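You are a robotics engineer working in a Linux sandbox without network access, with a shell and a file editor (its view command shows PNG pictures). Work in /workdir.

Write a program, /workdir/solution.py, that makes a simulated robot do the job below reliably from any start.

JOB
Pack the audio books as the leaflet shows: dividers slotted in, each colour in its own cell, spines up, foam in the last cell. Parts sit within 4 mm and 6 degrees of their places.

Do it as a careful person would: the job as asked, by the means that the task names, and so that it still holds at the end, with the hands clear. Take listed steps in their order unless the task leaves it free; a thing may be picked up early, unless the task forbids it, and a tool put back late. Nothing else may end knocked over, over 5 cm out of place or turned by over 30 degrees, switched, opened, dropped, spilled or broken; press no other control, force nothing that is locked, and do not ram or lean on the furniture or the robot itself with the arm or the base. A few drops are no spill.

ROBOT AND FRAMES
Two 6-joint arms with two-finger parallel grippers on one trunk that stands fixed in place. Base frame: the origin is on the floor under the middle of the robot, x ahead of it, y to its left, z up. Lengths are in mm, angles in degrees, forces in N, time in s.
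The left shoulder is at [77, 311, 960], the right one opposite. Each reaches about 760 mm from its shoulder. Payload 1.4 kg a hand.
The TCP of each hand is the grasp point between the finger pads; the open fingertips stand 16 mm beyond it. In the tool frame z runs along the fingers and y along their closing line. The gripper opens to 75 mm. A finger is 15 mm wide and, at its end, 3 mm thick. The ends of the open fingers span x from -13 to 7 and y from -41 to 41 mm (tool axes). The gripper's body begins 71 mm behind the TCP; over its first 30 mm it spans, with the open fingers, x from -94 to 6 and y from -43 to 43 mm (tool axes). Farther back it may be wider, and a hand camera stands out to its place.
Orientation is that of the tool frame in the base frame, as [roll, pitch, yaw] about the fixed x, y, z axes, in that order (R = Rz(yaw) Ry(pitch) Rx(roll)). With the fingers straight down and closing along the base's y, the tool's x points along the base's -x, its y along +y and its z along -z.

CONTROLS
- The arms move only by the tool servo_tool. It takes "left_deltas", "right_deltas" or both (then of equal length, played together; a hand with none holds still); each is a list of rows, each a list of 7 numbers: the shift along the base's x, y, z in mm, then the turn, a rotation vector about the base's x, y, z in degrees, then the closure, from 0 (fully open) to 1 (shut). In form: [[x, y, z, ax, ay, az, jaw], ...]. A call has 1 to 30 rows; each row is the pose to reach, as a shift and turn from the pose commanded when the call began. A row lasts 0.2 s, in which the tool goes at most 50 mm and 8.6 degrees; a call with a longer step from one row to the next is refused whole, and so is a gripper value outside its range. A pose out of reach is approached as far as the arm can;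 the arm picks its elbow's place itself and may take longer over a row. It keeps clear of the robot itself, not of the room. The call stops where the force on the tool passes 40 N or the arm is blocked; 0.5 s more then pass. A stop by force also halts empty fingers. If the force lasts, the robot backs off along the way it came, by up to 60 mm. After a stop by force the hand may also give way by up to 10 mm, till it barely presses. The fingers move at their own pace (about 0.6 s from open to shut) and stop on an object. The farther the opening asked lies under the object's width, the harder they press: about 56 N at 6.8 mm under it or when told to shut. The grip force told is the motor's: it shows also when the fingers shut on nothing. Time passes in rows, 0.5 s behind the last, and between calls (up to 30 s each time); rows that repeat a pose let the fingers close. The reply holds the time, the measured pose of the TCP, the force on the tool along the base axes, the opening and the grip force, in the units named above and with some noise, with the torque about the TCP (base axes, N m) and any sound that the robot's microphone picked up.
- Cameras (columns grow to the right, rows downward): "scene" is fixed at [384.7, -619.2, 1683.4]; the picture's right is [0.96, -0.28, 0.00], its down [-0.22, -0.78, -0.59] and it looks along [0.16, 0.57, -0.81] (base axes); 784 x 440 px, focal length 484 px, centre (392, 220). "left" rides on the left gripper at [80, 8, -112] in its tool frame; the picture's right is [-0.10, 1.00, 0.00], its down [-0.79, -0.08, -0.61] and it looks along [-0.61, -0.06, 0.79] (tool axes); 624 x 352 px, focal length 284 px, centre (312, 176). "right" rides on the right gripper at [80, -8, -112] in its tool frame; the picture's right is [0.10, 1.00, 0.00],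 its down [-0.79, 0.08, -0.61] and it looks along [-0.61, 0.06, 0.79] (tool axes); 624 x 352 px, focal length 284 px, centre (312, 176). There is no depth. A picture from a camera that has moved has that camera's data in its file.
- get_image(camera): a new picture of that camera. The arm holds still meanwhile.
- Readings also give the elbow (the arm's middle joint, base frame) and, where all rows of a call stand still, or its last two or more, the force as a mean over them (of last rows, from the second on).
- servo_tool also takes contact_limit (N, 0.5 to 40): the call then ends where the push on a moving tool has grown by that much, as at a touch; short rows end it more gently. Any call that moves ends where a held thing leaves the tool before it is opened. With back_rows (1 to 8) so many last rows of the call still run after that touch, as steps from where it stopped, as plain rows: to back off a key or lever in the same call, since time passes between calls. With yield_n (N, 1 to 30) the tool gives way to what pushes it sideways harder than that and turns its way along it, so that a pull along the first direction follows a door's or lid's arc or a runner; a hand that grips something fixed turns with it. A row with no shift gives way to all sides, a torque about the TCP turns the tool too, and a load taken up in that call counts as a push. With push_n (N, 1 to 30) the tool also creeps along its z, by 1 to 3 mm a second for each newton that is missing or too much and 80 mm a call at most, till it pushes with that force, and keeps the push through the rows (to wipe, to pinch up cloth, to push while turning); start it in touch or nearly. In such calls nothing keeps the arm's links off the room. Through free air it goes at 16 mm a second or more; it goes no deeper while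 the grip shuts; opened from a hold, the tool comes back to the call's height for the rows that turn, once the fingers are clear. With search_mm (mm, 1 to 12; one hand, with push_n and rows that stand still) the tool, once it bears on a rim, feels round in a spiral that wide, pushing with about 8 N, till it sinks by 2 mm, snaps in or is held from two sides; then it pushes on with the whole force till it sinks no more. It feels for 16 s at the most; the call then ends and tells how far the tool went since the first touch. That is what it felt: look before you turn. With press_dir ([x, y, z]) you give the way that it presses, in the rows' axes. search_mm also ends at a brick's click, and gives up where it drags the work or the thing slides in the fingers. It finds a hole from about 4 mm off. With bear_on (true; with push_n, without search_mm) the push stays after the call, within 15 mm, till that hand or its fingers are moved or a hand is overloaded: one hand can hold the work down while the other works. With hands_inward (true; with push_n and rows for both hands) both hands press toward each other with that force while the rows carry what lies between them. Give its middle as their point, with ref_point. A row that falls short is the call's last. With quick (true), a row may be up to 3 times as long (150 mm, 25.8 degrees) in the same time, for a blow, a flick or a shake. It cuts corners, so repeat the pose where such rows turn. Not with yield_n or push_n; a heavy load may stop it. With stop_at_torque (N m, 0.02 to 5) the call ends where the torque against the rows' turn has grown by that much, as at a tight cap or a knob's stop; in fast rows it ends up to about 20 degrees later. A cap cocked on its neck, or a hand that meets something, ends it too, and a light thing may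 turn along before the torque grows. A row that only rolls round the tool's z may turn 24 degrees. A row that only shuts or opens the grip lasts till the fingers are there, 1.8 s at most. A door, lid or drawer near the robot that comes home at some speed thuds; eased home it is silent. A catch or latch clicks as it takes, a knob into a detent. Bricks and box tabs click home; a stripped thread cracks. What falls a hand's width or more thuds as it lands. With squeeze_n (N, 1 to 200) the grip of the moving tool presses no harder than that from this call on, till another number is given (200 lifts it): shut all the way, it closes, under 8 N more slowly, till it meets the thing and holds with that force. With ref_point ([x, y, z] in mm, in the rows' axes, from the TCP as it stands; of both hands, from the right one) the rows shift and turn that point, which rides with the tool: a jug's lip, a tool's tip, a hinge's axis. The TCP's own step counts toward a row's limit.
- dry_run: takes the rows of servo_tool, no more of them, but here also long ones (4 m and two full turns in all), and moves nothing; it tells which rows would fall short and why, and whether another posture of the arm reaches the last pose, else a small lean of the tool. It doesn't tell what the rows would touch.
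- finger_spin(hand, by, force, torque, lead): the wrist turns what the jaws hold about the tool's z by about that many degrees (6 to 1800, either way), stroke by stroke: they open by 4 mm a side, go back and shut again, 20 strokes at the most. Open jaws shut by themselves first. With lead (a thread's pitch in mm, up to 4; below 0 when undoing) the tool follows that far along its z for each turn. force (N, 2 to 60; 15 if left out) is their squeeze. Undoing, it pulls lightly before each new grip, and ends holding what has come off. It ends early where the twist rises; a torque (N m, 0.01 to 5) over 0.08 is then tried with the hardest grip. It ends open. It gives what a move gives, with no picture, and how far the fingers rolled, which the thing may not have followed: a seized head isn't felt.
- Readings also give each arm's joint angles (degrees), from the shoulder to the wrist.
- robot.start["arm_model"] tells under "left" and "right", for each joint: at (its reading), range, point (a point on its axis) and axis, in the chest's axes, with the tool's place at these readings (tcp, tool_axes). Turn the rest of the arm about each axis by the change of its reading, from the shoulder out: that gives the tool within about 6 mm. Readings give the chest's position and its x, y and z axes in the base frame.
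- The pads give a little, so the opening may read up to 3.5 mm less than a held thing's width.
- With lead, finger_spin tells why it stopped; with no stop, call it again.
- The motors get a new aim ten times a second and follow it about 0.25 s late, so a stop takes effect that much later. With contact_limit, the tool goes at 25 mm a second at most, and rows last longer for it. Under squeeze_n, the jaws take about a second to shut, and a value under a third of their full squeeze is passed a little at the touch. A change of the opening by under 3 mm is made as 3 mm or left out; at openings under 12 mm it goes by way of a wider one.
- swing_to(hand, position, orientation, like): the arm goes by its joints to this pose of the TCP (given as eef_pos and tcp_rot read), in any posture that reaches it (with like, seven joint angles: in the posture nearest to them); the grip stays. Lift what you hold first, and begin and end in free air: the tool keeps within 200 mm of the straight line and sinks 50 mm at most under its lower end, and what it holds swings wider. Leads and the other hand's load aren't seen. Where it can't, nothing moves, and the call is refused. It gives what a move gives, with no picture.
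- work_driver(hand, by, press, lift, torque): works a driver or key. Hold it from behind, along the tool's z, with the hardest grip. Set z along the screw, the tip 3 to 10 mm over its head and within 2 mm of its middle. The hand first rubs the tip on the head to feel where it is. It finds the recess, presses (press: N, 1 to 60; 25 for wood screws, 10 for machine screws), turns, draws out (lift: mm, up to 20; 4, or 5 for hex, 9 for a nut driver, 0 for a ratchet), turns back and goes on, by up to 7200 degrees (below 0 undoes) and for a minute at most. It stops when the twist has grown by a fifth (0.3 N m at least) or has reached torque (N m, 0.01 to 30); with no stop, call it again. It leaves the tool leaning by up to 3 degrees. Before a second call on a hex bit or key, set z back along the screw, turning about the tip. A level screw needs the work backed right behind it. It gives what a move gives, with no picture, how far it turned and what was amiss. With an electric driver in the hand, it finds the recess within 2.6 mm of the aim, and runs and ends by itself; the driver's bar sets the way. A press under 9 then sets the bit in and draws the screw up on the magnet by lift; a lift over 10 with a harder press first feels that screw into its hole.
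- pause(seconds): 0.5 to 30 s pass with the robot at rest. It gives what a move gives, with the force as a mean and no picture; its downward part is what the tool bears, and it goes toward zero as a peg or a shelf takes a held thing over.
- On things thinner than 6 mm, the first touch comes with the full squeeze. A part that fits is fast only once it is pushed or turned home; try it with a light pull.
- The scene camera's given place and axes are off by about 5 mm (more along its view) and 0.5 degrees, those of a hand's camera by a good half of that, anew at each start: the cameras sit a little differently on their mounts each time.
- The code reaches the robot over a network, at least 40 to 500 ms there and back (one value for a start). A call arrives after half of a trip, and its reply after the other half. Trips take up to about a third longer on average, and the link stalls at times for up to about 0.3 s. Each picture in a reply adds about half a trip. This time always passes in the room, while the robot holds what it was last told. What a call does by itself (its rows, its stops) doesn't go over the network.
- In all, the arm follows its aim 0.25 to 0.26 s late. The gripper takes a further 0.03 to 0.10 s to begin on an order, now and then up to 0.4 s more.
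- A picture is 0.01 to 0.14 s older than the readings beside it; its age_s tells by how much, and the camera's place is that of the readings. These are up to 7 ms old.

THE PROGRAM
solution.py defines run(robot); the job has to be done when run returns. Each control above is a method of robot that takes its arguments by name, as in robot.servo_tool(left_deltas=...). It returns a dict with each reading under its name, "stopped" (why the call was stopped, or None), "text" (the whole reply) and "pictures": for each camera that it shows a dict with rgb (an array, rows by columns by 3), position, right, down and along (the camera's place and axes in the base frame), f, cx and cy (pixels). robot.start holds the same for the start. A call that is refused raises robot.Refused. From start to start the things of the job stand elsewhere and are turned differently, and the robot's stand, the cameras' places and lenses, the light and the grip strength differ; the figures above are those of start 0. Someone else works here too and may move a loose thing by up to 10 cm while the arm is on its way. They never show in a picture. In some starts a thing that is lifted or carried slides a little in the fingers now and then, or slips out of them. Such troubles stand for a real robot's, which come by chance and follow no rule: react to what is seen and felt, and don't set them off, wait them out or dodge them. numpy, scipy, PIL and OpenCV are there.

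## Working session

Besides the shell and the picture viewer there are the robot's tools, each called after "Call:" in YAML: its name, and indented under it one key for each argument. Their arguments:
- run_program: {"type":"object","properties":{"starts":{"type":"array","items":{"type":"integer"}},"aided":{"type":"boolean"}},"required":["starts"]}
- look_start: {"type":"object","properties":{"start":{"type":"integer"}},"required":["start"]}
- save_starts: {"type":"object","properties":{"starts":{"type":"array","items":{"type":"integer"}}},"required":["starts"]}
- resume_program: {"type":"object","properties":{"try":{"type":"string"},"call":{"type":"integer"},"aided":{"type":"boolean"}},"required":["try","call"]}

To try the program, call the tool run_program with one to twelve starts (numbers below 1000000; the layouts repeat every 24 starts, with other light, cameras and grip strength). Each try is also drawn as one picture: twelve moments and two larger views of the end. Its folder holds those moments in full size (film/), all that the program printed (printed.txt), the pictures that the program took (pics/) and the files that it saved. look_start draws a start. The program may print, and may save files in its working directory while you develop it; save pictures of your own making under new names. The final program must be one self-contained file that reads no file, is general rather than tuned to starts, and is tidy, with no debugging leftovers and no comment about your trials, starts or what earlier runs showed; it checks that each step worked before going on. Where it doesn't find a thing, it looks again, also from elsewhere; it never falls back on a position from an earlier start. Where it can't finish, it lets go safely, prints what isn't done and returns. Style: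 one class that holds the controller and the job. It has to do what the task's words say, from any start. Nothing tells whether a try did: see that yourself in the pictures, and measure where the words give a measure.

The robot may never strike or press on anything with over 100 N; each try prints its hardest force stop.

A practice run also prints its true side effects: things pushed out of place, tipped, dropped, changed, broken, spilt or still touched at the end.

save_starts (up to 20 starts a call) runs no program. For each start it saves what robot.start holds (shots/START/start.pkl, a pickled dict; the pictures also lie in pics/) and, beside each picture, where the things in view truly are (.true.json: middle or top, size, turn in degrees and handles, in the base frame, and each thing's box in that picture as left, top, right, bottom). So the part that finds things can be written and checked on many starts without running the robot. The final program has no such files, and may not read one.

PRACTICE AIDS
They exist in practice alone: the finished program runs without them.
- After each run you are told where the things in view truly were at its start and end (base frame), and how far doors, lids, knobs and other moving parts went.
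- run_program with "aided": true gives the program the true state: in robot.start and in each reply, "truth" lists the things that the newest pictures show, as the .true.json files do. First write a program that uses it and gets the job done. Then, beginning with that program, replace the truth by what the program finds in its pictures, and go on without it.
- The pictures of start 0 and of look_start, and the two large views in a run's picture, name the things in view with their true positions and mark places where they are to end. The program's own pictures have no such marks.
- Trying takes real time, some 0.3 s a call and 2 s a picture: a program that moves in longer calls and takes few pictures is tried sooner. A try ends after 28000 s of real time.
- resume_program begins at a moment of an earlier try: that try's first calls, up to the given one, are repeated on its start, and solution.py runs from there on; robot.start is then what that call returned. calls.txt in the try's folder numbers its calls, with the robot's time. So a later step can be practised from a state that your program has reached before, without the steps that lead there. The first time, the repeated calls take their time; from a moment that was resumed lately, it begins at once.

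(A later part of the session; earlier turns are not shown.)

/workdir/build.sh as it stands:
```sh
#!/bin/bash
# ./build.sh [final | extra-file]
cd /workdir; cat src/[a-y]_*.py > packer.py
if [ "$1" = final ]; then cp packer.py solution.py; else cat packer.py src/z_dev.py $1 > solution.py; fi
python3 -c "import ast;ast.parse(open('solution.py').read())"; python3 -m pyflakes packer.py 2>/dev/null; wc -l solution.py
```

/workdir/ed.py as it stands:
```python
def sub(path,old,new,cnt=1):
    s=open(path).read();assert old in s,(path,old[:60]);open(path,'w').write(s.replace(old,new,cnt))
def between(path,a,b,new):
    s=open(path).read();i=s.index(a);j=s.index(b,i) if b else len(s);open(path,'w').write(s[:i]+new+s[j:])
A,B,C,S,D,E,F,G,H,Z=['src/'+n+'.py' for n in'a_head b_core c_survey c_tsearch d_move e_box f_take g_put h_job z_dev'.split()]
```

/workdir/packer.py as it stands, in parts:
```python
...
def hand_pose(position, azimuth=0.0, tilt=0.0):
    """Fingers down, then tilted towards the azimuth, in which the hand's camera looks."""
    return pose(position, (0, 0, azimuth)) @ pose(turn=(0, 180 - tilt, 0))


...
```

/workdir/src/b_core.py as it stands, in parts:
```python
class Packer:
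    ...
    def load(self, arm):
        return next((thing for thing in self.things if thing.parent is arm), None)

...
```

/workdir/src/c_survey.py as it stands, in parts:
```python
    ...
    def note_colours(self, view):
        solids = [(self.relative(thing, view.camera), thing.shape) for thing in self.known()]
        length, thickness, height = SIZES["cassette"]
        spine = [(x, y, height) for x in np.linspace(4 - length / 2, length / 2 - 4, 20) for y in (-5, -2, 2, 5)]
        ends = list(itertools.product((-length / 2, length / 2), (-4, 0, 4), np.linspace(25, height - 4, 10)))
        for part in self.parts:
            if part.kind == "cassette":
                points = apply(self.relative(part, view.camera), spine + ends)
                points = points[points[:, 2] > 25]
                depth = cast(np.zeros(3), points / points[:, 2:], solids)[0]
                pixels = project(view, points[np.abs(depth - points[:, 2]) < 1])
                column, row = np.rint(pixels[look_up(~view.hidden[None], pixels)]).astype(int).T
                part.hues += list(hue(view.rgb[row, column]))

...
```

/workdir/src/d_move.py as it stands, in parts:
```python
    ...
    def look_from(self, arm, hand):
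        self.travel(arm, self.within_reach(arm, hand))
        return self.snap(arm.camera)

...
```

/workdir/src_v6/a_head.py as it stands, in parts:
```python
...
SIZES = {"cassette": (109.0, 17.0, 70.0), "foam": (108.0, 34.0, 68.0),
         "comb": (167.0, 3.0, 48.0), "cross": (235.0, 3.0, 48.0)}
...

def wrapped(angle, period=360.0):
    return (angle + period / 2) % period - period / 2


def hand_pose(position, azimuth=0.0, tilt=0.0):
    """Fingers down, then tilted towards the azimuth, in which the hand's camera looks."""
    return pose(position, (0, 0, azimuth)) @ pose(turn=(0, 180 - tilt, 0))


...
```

View /workdir/v/m.png

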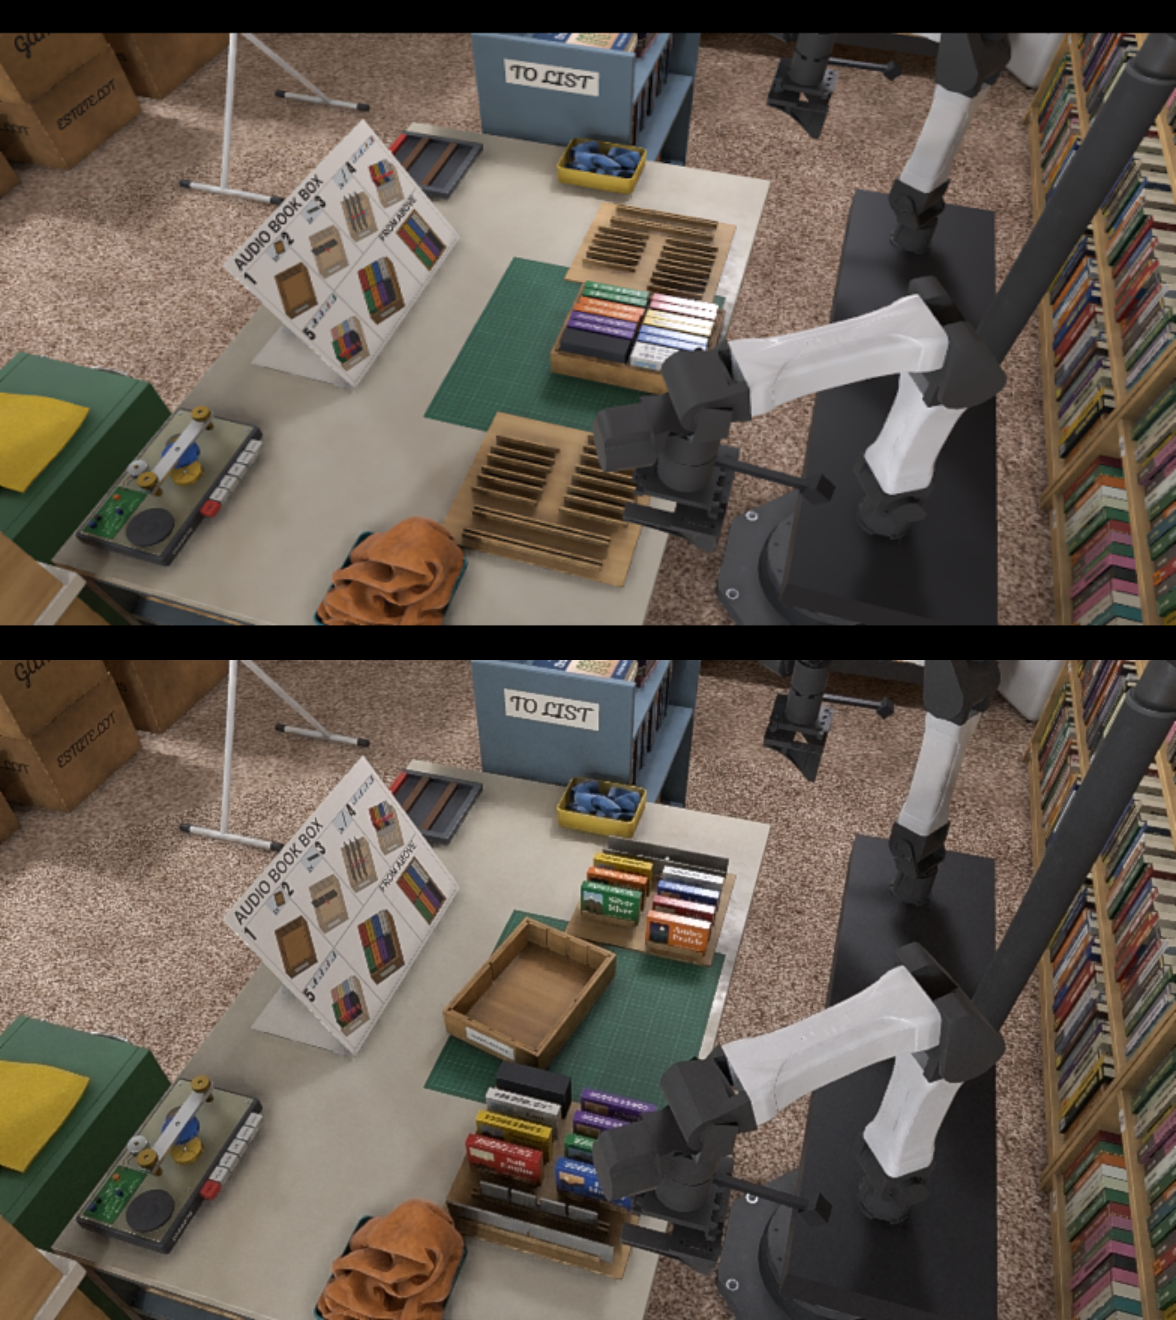

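```bash
cd /workdir; cat > ex13.py <<'E'
def _main(P):
    a=P.arms[0]
    for k,(x,y,z,az,t) in enumerate(((560,150,1000,-15,30),(660,150,960,-20,40),(700,120,930,-20,45),(720,200,930,-10,45))):
        v=P.look_from(a,hand_pose((x,y,z),az,t));cv2.imwrite(f'leaf{k}.png',v.rgb[...,::-1])
E
./build.sh ex13.py
```

```text
2260 solution.py
```

Call:
run_program:
  starts: [1]
  aided: true

```text
start 1: the program ran to its end; ended at 13 s after 8 calls; force stops 0; side effects: none; picture: runs/041_start1/film.png
truly, at the start (base frame, mm): cassette box middle [697.0, -3.0, 768.0], turned 92.0 degrees; comb divider middle [495.0, 392.0, 770.0], turned 0.0 degrees; cross divider middle [495.0, 432.0, 770.0], turned 0.0 degrees; cross divider middle [495.0, -332.0, 770.0], turned 0.0 degrees; cross divider middle [495.0, -372.0, 770.0], turned 0.0 degrees; boxed cassette middle [429.0, -205.0, 781.0], turned -90.0 degrees; boxed cassette middle [561.0, 345.0, 781.0], turned -90.0 degrees; boxed cassette middle [561.0, -285.0, 781.0], turned -90.0 degrees; boxed cassette middle [561.0, 305.0, 781.0], turned -90.0 degrees; boxed cassette middle [429.0, -245.0, 781.0], turned -90.0 degrees; boxed cassette middle [429.0, 345.0, 781.0], turned -90.0 degrees; boxed cassette middle [429.0, -285.0, 781.0], turned -90.0 degrees; boxed cassette middle [561.0, 265.0, 781.0], turned -90.0 degrees; boxed cassette middle [429.0, 305.0, 781.0], turned -90.0 degrees; boxed cassette middle [561.0, -205.0, 781.0], turned -90.0 degrees; boxed cassette middle [429.0, -165.0, 781.0], turned -90.0 degrees
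truly, at the end (base frame, mm): cassette box middle [697.0, -3.0, 768.0], turned 92.0 degrees; comb divider middle [495.0, 392.0, 770.0], turned 0.0 degrees; cross divider middle [495.0, 432.0, 770.0], turned 0.0 degrees; cross divider middle [495.0, -332.0, 770.0], turned 0.0 degrees; cross divider middle [495.0, -372.0, 770.0], turned 0.0 degrees; boxed cassette middle [429.0, -205.0, 781.0], turned -90.0 degrees; boxed cassette middle [561.0, 345.0, 781.0], turned -90.0 degrees; boxed cassette middle [561.0, -285.0, 781.0], turned -90.0 degrees; boxed cassette middle [561.0, 305.0, 781.0], turned -90.0 degrees; boxed cassette middle [429.0, -245.0, 781.0], turned -90.0 degrees; boxed cassette middle [429.0, 345.0, 781.0], turned -90.0 degrees; boxed cassette middle [429.0, -285.0, 781.0], turned -90.0 degrees; boxed cassette middle [561.0, 265.0, 781.0], turned -90.0 degrees; boxed cassette middle [429.0, 305.0, 781.0], turned -90.0 degrees; boxed cassette middle [561.0, -205.0, 781.0], turned -90.0 degrees; boxed cassette middle [429.0, -165.0, 781.0], turned -90.0 degrees
[ WARN:0@1.936] global loadsave.cpp:1063 imwrite_ Unsupported depth image for selected encoder is fallbacked to CV_8U.
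```

```bash
cd /workdir; python3 - <<'E'
import cv2,numpy as np
I=[cv2.resize(cv2.imread(f'runs/041_start1/leaf{k}.png'),None,fx=1.5,fy=1.5,interpolation=cv2.INTER_CUBIC) for k in range(4)]
cv2.imwrite('v/m.png',np.vstack([np.hstack(I[:2]),np.hstack(I[2:])]))
E
```

```text
(no output)
```

View /workdir/v/m.png

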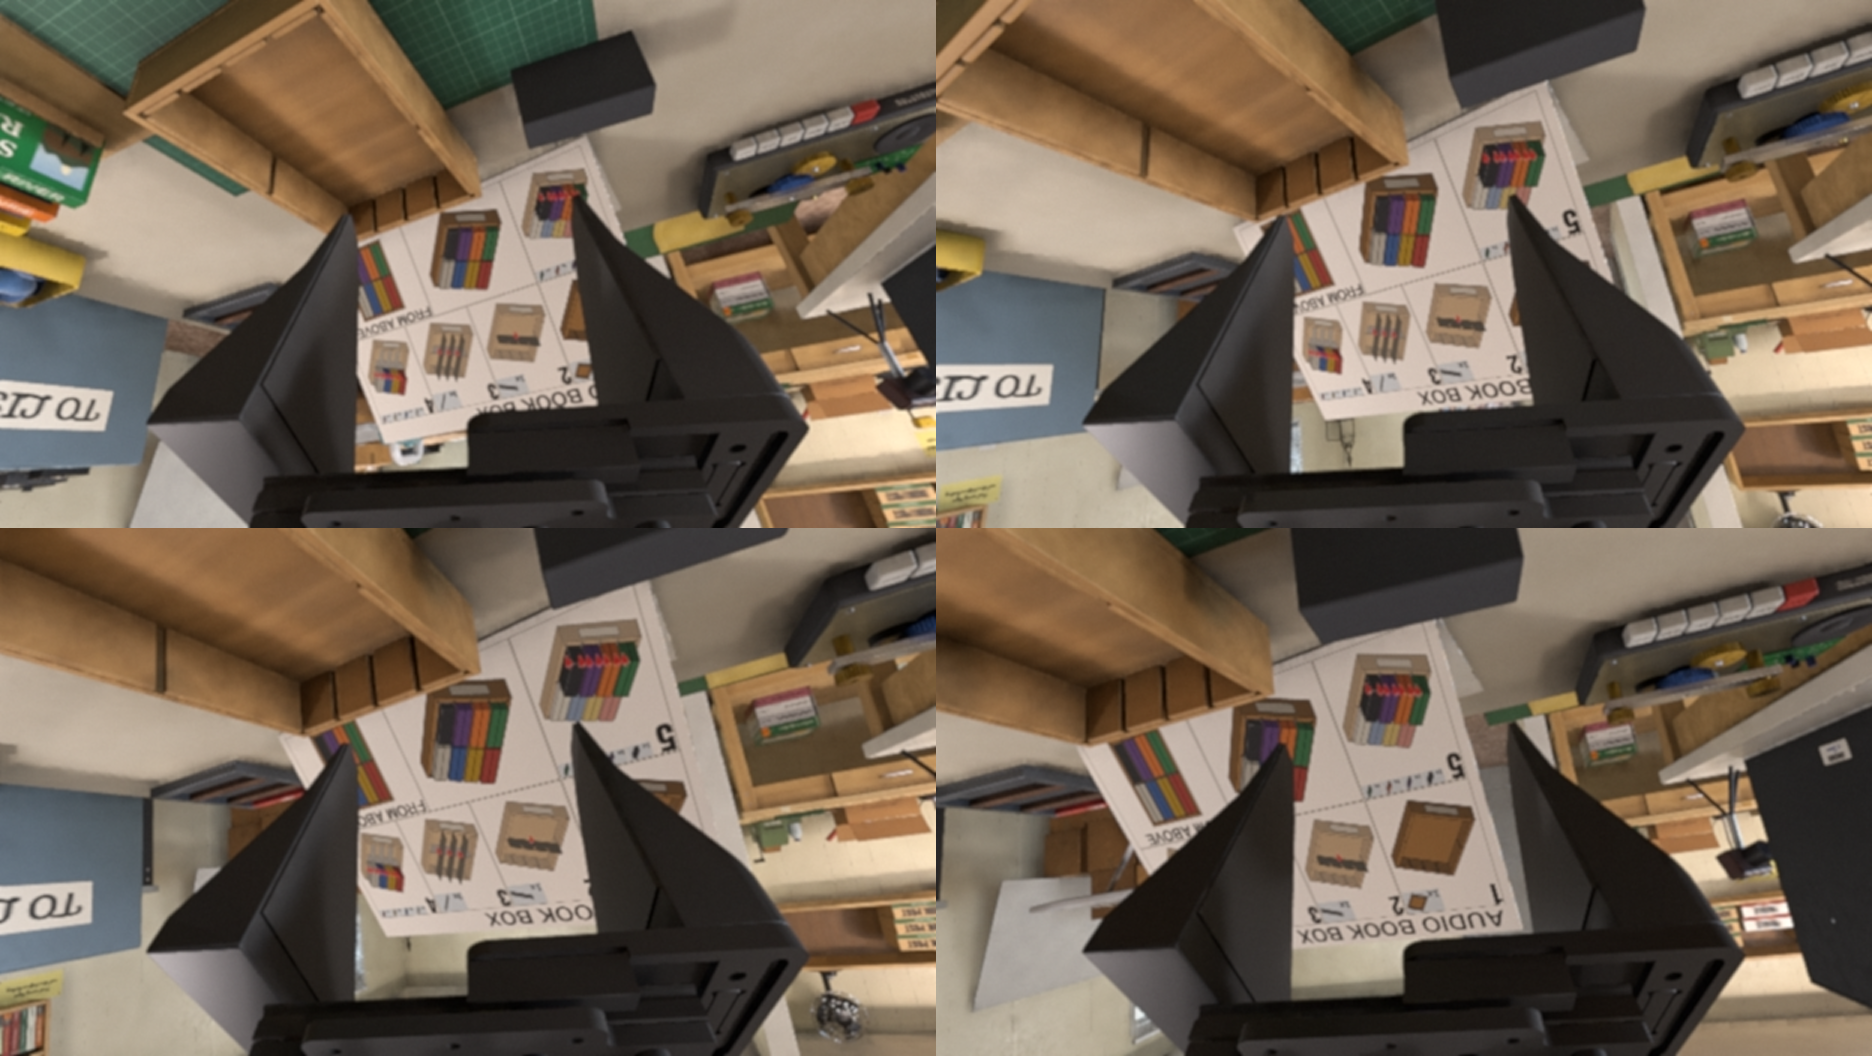

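```bash
cd /workdir; ls shots | tr '\n' ' '; python3 - <<'E'
import cv2,numpy as np,glob,json,os
ims=[]
for s in range(24):
    p=f'shots/{s}/pics/000_scene'
    if not os.path.exists(p+'.png'): print('miss',s);continue
    im=cv2.imread(p+'.png');c=json.load(open(p+'.json'))
    R=np.array([c['right'],c['down'],c['along']])
    # rectify on a slanted plane near the leaflet
    u,v=np.meshgrid(np.linspace(330,-230,300),np.linspace(330,-60,210))
    P=np.stack([860+v*0.45,60+u,740+v*0.89],-1)-c['position'];q=P@R.T
    m=(q[...,:2]/q[...,2:]*c['f']+[c['cx'],c['cy']]).astype(np.float32)
    o=cv2.remap(im,m,None,cv2.INTER_CUBIC);cv2.putText(o,str(s),(3,15),0,.5,(0,255,255),2);ims.append(o)
while len(ims)%6: ims.append(ims[0]*0)
cv2.imwrite('v/m.png',np.vstack([np.hstack(ims[i:i+6]) for i in range(0,len(ims),6)]))
E
```

```text
0 1 10 11 12 13 14 15 16 17 18 19 2 20 21 22 23 3 4 5 6 7 8 9 
```

View /workdir/v/m.png

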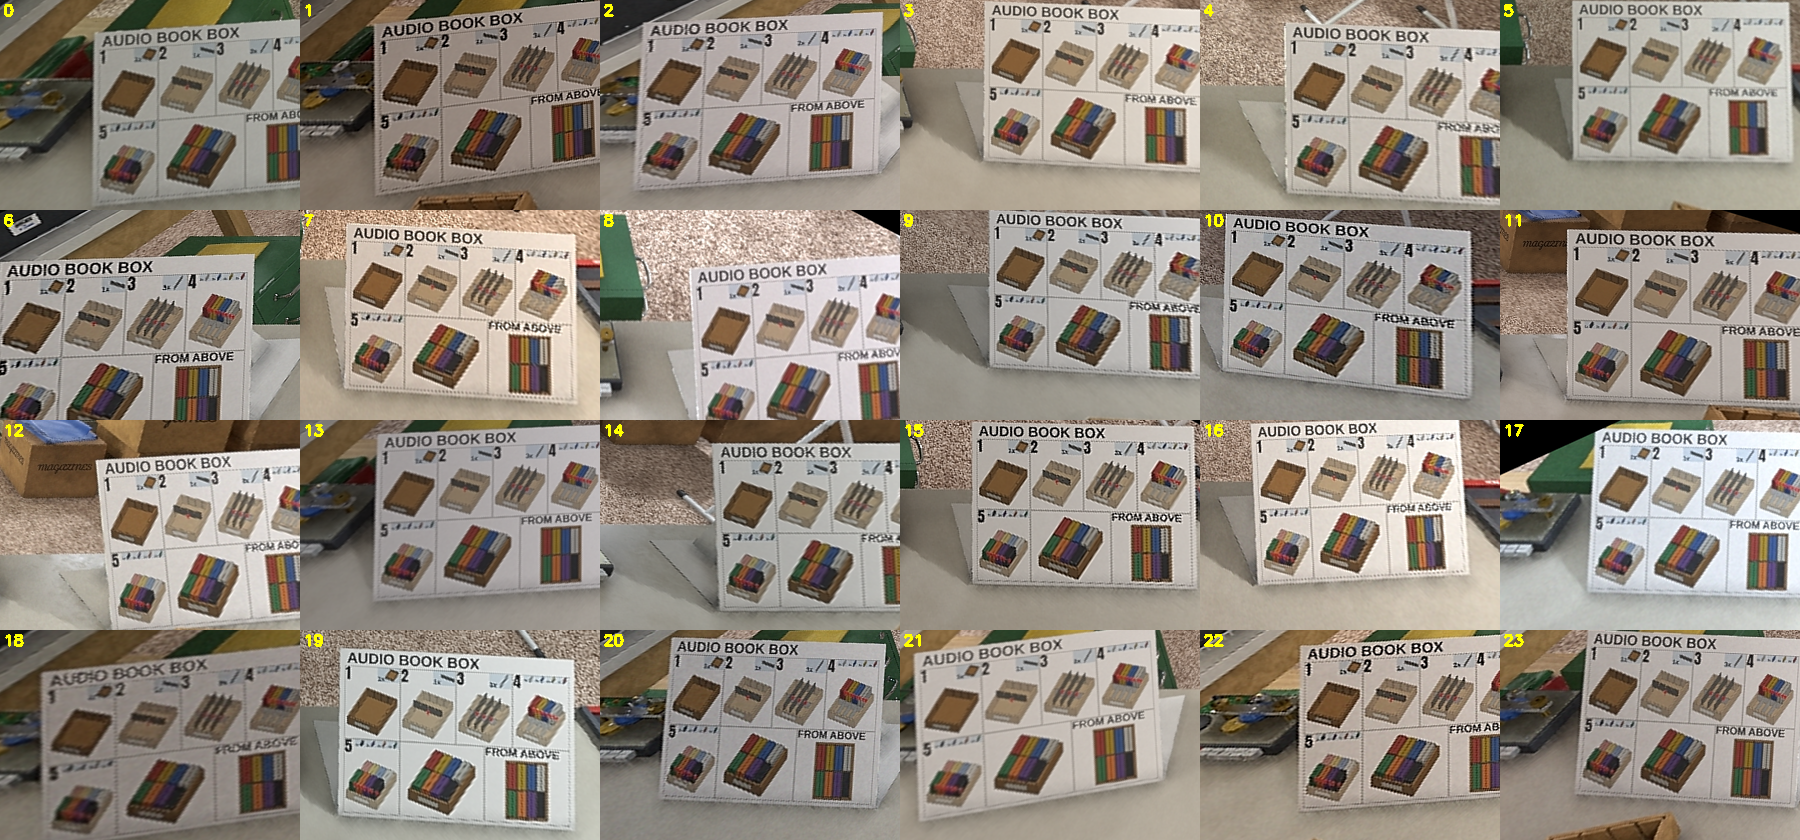

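```bash
cd /workdir; python3 - <<'E'
from ed import *
between(A,'def wrapped(','def hand_pose(','')
sub(C,'''        length, thickness, height = SIZES["cassette"]
        spine''','''        length, _, height = SIZES["cassette"]
        spine''',1)
E
sed -n '/^def heading/,/^def hand_pose/p' src/a_head.py; n=$(grep -n "Trying again: the far end of the cross" runs/040_start422/log.txt | head -1 | cut -d: -f1); sed -n "$((n-42)),$((n+150))p" runs/040_start422/log.txt | grep -v -E '^      (fit|try)' | cut -c1-170
```

```text
def heading(matrix):
    return np.degrees(np.arctan2(matrix[1, 0], matrix[0, 0]))


def hand_pose(position, azimuth=0.0, tilt=0.0):
INSPECT comb divider m=0.87 [ 0.7 -0.7 -0.6 -0.5 -0.2  0.3] True #70
GRIP cross divider left at=[-68.    0.   46.8] tilt=8 lean=0 roll=0 open=22 serves=True cost=8 #70
   closed 2.1
   glide [-93.1 427.9 121.3] [141.9 429.4 122.7] #77
   seen [-130.8   41.9   83.9] [103.5  39.7 102.2] in hand [-55.3  -1.1  43.9  -0.5 172.4   0.7] #80
   settle [-116.7   40.8   61.7] [117.6  40.2  79.9] #87
   glide [-116.    40.1   47.4] [118.3  40.3  65.9] #88
   seen [-116.2   38.5   46.9] [118.   38.2  66.3] in hand [-55.9  -1.2  43.6  -0.2 172.6   1.5] #90
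   glide [-112.5   39.9   49.9] [122.4  39.8  56.6] #91
   seen [-111.6   39.9   50. ] [123.3  40.2  57.3] in hand [-56.9  -1.3  42.9  -0.2 172.6   2. ] #93
   wiggle [-107.7   39.5   46.6] [127.1  40.6  58.1] #94
   seen [-106.    39.4   45.8] [128.7  40.6  57.9] in hand [-58.6  -1.3  43.5  -0.3 172.6   2.4] #96
Trying again: the far end of the cross divider doesn't go in
   glide [-104.9   40.   120.5] [129.8  41.1 133.8] #97
   seen [-110.6   39.8   88. ] [123.7  40.8 106.4] in hand [-63.2  -1.3  43.9  -0.2 172.5   2.3] #100
   settle [-116.7   41.3   61.9] [117.7  41.5  79.3] #102
   glide [-116.2   41.8   47.9] [118.1  42.1  66.4] #103
   seen [-115.2   41.2   48.9] [119.1  41.6  67.1] in hand [-64.2  -1.4  43.6  -0.2 172.4   2.6] #105
   glide [-113.9   40.8   48.6] [121.1  41.6  54.7] #106
   seen [-115.2   39.8   47.9] [119.7  39.6  57. ] in hand [-63.5  -1.4  44.2  -0.2 172.9   3. ] #108
   wiggle [-111.3   39.2   43.9] [123.3  40.4  57.7] #109
   seen [-111.6   39.    43.5] [123.   40.4  57.7] in hand [-63.4  -1.4  44.9  -0.2 173.    3.2] #111
Trying again: the far end of the cross divider doesn't go in
   glide [-110.8   38.1  123.5] [123.7  39.5 138.7] #112
   seen [-114.6   41.1   85.8] [119.9  42.7 101.3] in hand [-64.1  -1.4  44.5  -0.1 172.5   3.2] #115
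   settle [-115.9   41.2   60.5] [118.5  41.   78.5] #116
   glide [-117.2   41.7   47.8] [117.1  41.5  65.4] #117
   seen [-116.8   41.    46.8] [117.4  40.5  66.9] in hand [-64.1  -1.4  45.3  -0.1 173.1   3.4] #119
   glide [-112.2   40.3   48.7] [122.7  40.8  56.3] #120
   seen [-113.3   39.3   49.1] [121.6  39.3  57.2] in hand [-63.5  -1.5  45.4  -0.1 173.1   3.6] #122
   wiggle [-110.    38.6   45.6] [124.7  39.8  57.7] #123
   seen [-110.1   38.6   45.1] [124.6  40.3  57.3] in hand [-63.6  -1.5  45.9  -0.2 173.1   3.8] #125
Trying again: the far end of the cross divider doesn't go in
   glide [-108.8   38.   122.1] [125.8  39.7 135.8] #126
   seen [-115.1   41.4   86. ] [119.3  42.9 103. ] in hand [-63.9  -1.5  45.7  -0.1 172.8   3.7] #129
   settle [-116.1   40.8   61.9] [118.2  41.   80.3] #131
   glide [-116.1   41.5   47.9] [118.2  42.1  66.3] #132
   seen [-116.7   40.6   48.4] [117.6  40.8  66.9] in hand [-64.   -1.5  45.5  -0.1 172.8   3.9] #134
   glide [-120.4   42.5   44.1] [114.6  42.   42.2] #135
   seen [-117.7   42.1   42.7] [117.3  40.5  41.7] in hand [-67.5  -1.6  46.9  -0.2 173.    4. ] #137
   glide [-118.   43.   17.] [117.   42.1  17.4] #138
   wiggle [-117.3   43.6   14.8] [117.7  42.2  16. ] #139
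   glide [-118.1   42.7   14.2] [116.9  40.9  15. ] #140
   wiggle [-117.4   43.4   12.3] [117.7  42.2  13.1] #141
   glide [-117.8   42.9   12. ] [117.2  41.7  12.4] #142
   seen [-116.6   43.4   13. ] [118.5  42.2  14.8] in hand [-68.5  -1.5  46.1  -0.2 173.3   4.1] #144
INSPECT cross divider m=0.72 [ 1.3  1.8 -0.2 -1.8  0.4  0.8] True #148
GRIP cross divider right at=[-68.    0.   46.8] tilt=8 lean=0 roll=0 open=22 serves=True cost=8 #148
   closed 2.1
   glide [ -88.6 -335.6  120.5] [ 146.4 -334.9  121.9] #155
   seen [-119.2   -0.6   85.1] [115.    0.6 104.2] in hand [-67.3   0.2  44.5   0.  173.1  -0.4] #158
   settle [-116.9    0.4   60.8] [117.4   0.5  79.6] #163
   glide [-116.5    0.5   46.4] [117.9   0.3  63.1] #164
   seen [-117.3    0.1   45.8] [117.2   0.5  62.1] in hand [-67.3   0.5  45.3   0.  172.9  -0.8] #166
   glide [-118.7   -0.4   42.8] [116.3   0.4  42.2] #167
   seen [-118.7   -0.5   43.6] [116.3   0.5  41.8] in hand [-67.5   0.6  44.3   0.1 172.6  -1.1] #169
   glide [-118.3    1.4    9.9] [116.7   1.8   9.8] #170
   seen [-116.7    0.5   10.9] [118.3  -0.1  10.6] in hand [-68.2   0.5  43.3   0.1 172.5  -1. ] #172
INSPECT cross divider m=0.64 [ 0.2  0.7  2.6  0.1 -0.6 -0.2] True #176
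```

```bash
cd /workdir; for r in 034 038 040; do echo "== $r $(ls -d runs/${r}_start* | wc -l)"; cat runs/${r}_start*/log.txt | grep -E '^(Trying|Left for|Stopping)' | sed -E 's/(red|yellow|blue|white|green|orange|purple) cassette/cassette/; s/^[^:]*: //' | sort | uniq -c | sort -rn; done; python3 - <<'E'
import glob,re,numpy as np
# after the level move: where the ends were, by kind
R={}
for d in glob.glob('runs/0[34][048]_start*'):
    if d.split('/')[1][:3] not in('034','038','040'): continue
    L=[l for l in open(d+'/log.txt') if not l.startswith('      ')]
    kind=None
    for i,l in enumerate(L):
        if l.startswith('GRIP'): kind=l.split()[1] if l.split()[1] in('comb','cross','foam') else 'cas'
        if l.startswith('   settle') and i+4<len(L) and L[i-1].startswith('   seen') and L[i+1].startswith('   glide') and L[i+2].startswith('   seen') and L[i+3].startswith('   glide') and L[i+4].startswith('   seen'):
            f=lambda s:np.array([list(map(float,x.split())) for x in re.findall(r'\[(.*?)\]',s)[:2]])
            a,b,c=f(L[i+2]),f(L[i+3]),f(L[i+4]);ax=1 if kind=='comb' else 0;sg=np.sign(a[1,ax]-a[0,ax])
            R.setdefault(kind,[]).append((sg*(b[0,ax]-a[0,ax]),c[1,2]))
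for k,v in R.items():
    v=np.array(v);print(k,len(v),'drift pct',np.percentile(v[:,0],[2,10,50,90,98]).round(1),'far z pct',np.percentile(v[:,1],[10,50,90,98]).round(1))
E
```

```text
== 034 12
      8 the cassette slipped out of the fingers
      7 the foam can't be gripped where it is
      4 the cassette has slid between the fingers
      3 the left hand ran into something
      3 the fingers missed the foam
      2 the left hand doesn't get to its place
      2 a step of the leaflet can't be finished
      1 the foam has slid between the fingers
      1 the foam caught on the rim
      1 the fingers missed the cassette
      1 the fingers don't get down to the foam
      1 the cross divider slipped out of the fingers
      1 the cross divider isn't where it was
      1 the cross divider caught on the rim
      1 the cross divider can't be gripped where it is
      1 the cassette caught on the rim
      1 the cassette can't be gripped where it is
      1 the box isn't where it was
== 038 12
      4 the cassette slipped out of the fingers
      3 the left hand ran into something
      2 the far end of the foam doesn't go in
      2 the box isn't where it was
      1 the left hand doesn't get to its place
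      1 the foam doesn't go down
      1 the fingers don't get down to the cassette
      1 the cross divider isn't where it was
      1 the cassette isn't where it was
      1 the cassette has slid between the fingers
      1 the cassette caught on the rim
== 040 12
      5 the cassette slipped out of the fingers
      4 the cassette caught on the rim
      3 the far end of the cross divider doesn't go in
      1 the fingers don't get down to the foam
      1 the far end of the cassette doesn't go in
      1 the cross divider isn't where it was
cross 111 drift pct [-2.7 -1.8 -0.7  0.   1.2] far z pct [43.4 45.3 47.3 55.3]
cas 505 drift pct [-8.7 -7.4 -5.6 -3.8 -2.9] far z pct [32.2 34.4 36.8 39.5]
foam 37 drift pct [-11.1  -9.7  -6.1  -3.9  -3. ] far z pct [33.2 36.5 39.1 41.4]
comb 34 drift pct [-3.1 -2.4 -1.1  0.4  0.7] far z pct [44.2 45.6 47.6 48. ]
```

```bash
cd /workdir; ./build.sh; python3 lint.py packer.py | head -3; cat > s3.sh <<'E'
#!/bin/bash
for d in runs/$1_start*; do echo "${d#runs/}: $(grep -E '^(Trying|Left for|Stopping|Not packed|The box|The hands|Traceback|HANDOVER|DRAG|REGRIP|SETDOWN)' $d/log.txt | sed -E 's/^Trying again: the //; s/ out of the fingers//; s/(SETDOWN|HANDOVER|REGRIP|DRAG \w+) (\w+).*/\1 \2/; s/ cassette//; s/The box is packed./OK/' | uniq -c | sed -E 's/^ +1 //; s/^ +//' | tr '\n' ';' | cut -c1-${2:-600})"; done
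E
chmod +x s3.sh; df -h /workdir | tail -1; du -sh runs
```

```text
2252 solution.py
unused top []
unused methods Record ['__init__']
unused methods Trouble []
/dev/vda        252G   40G   42G  49% /
37G	runs
```

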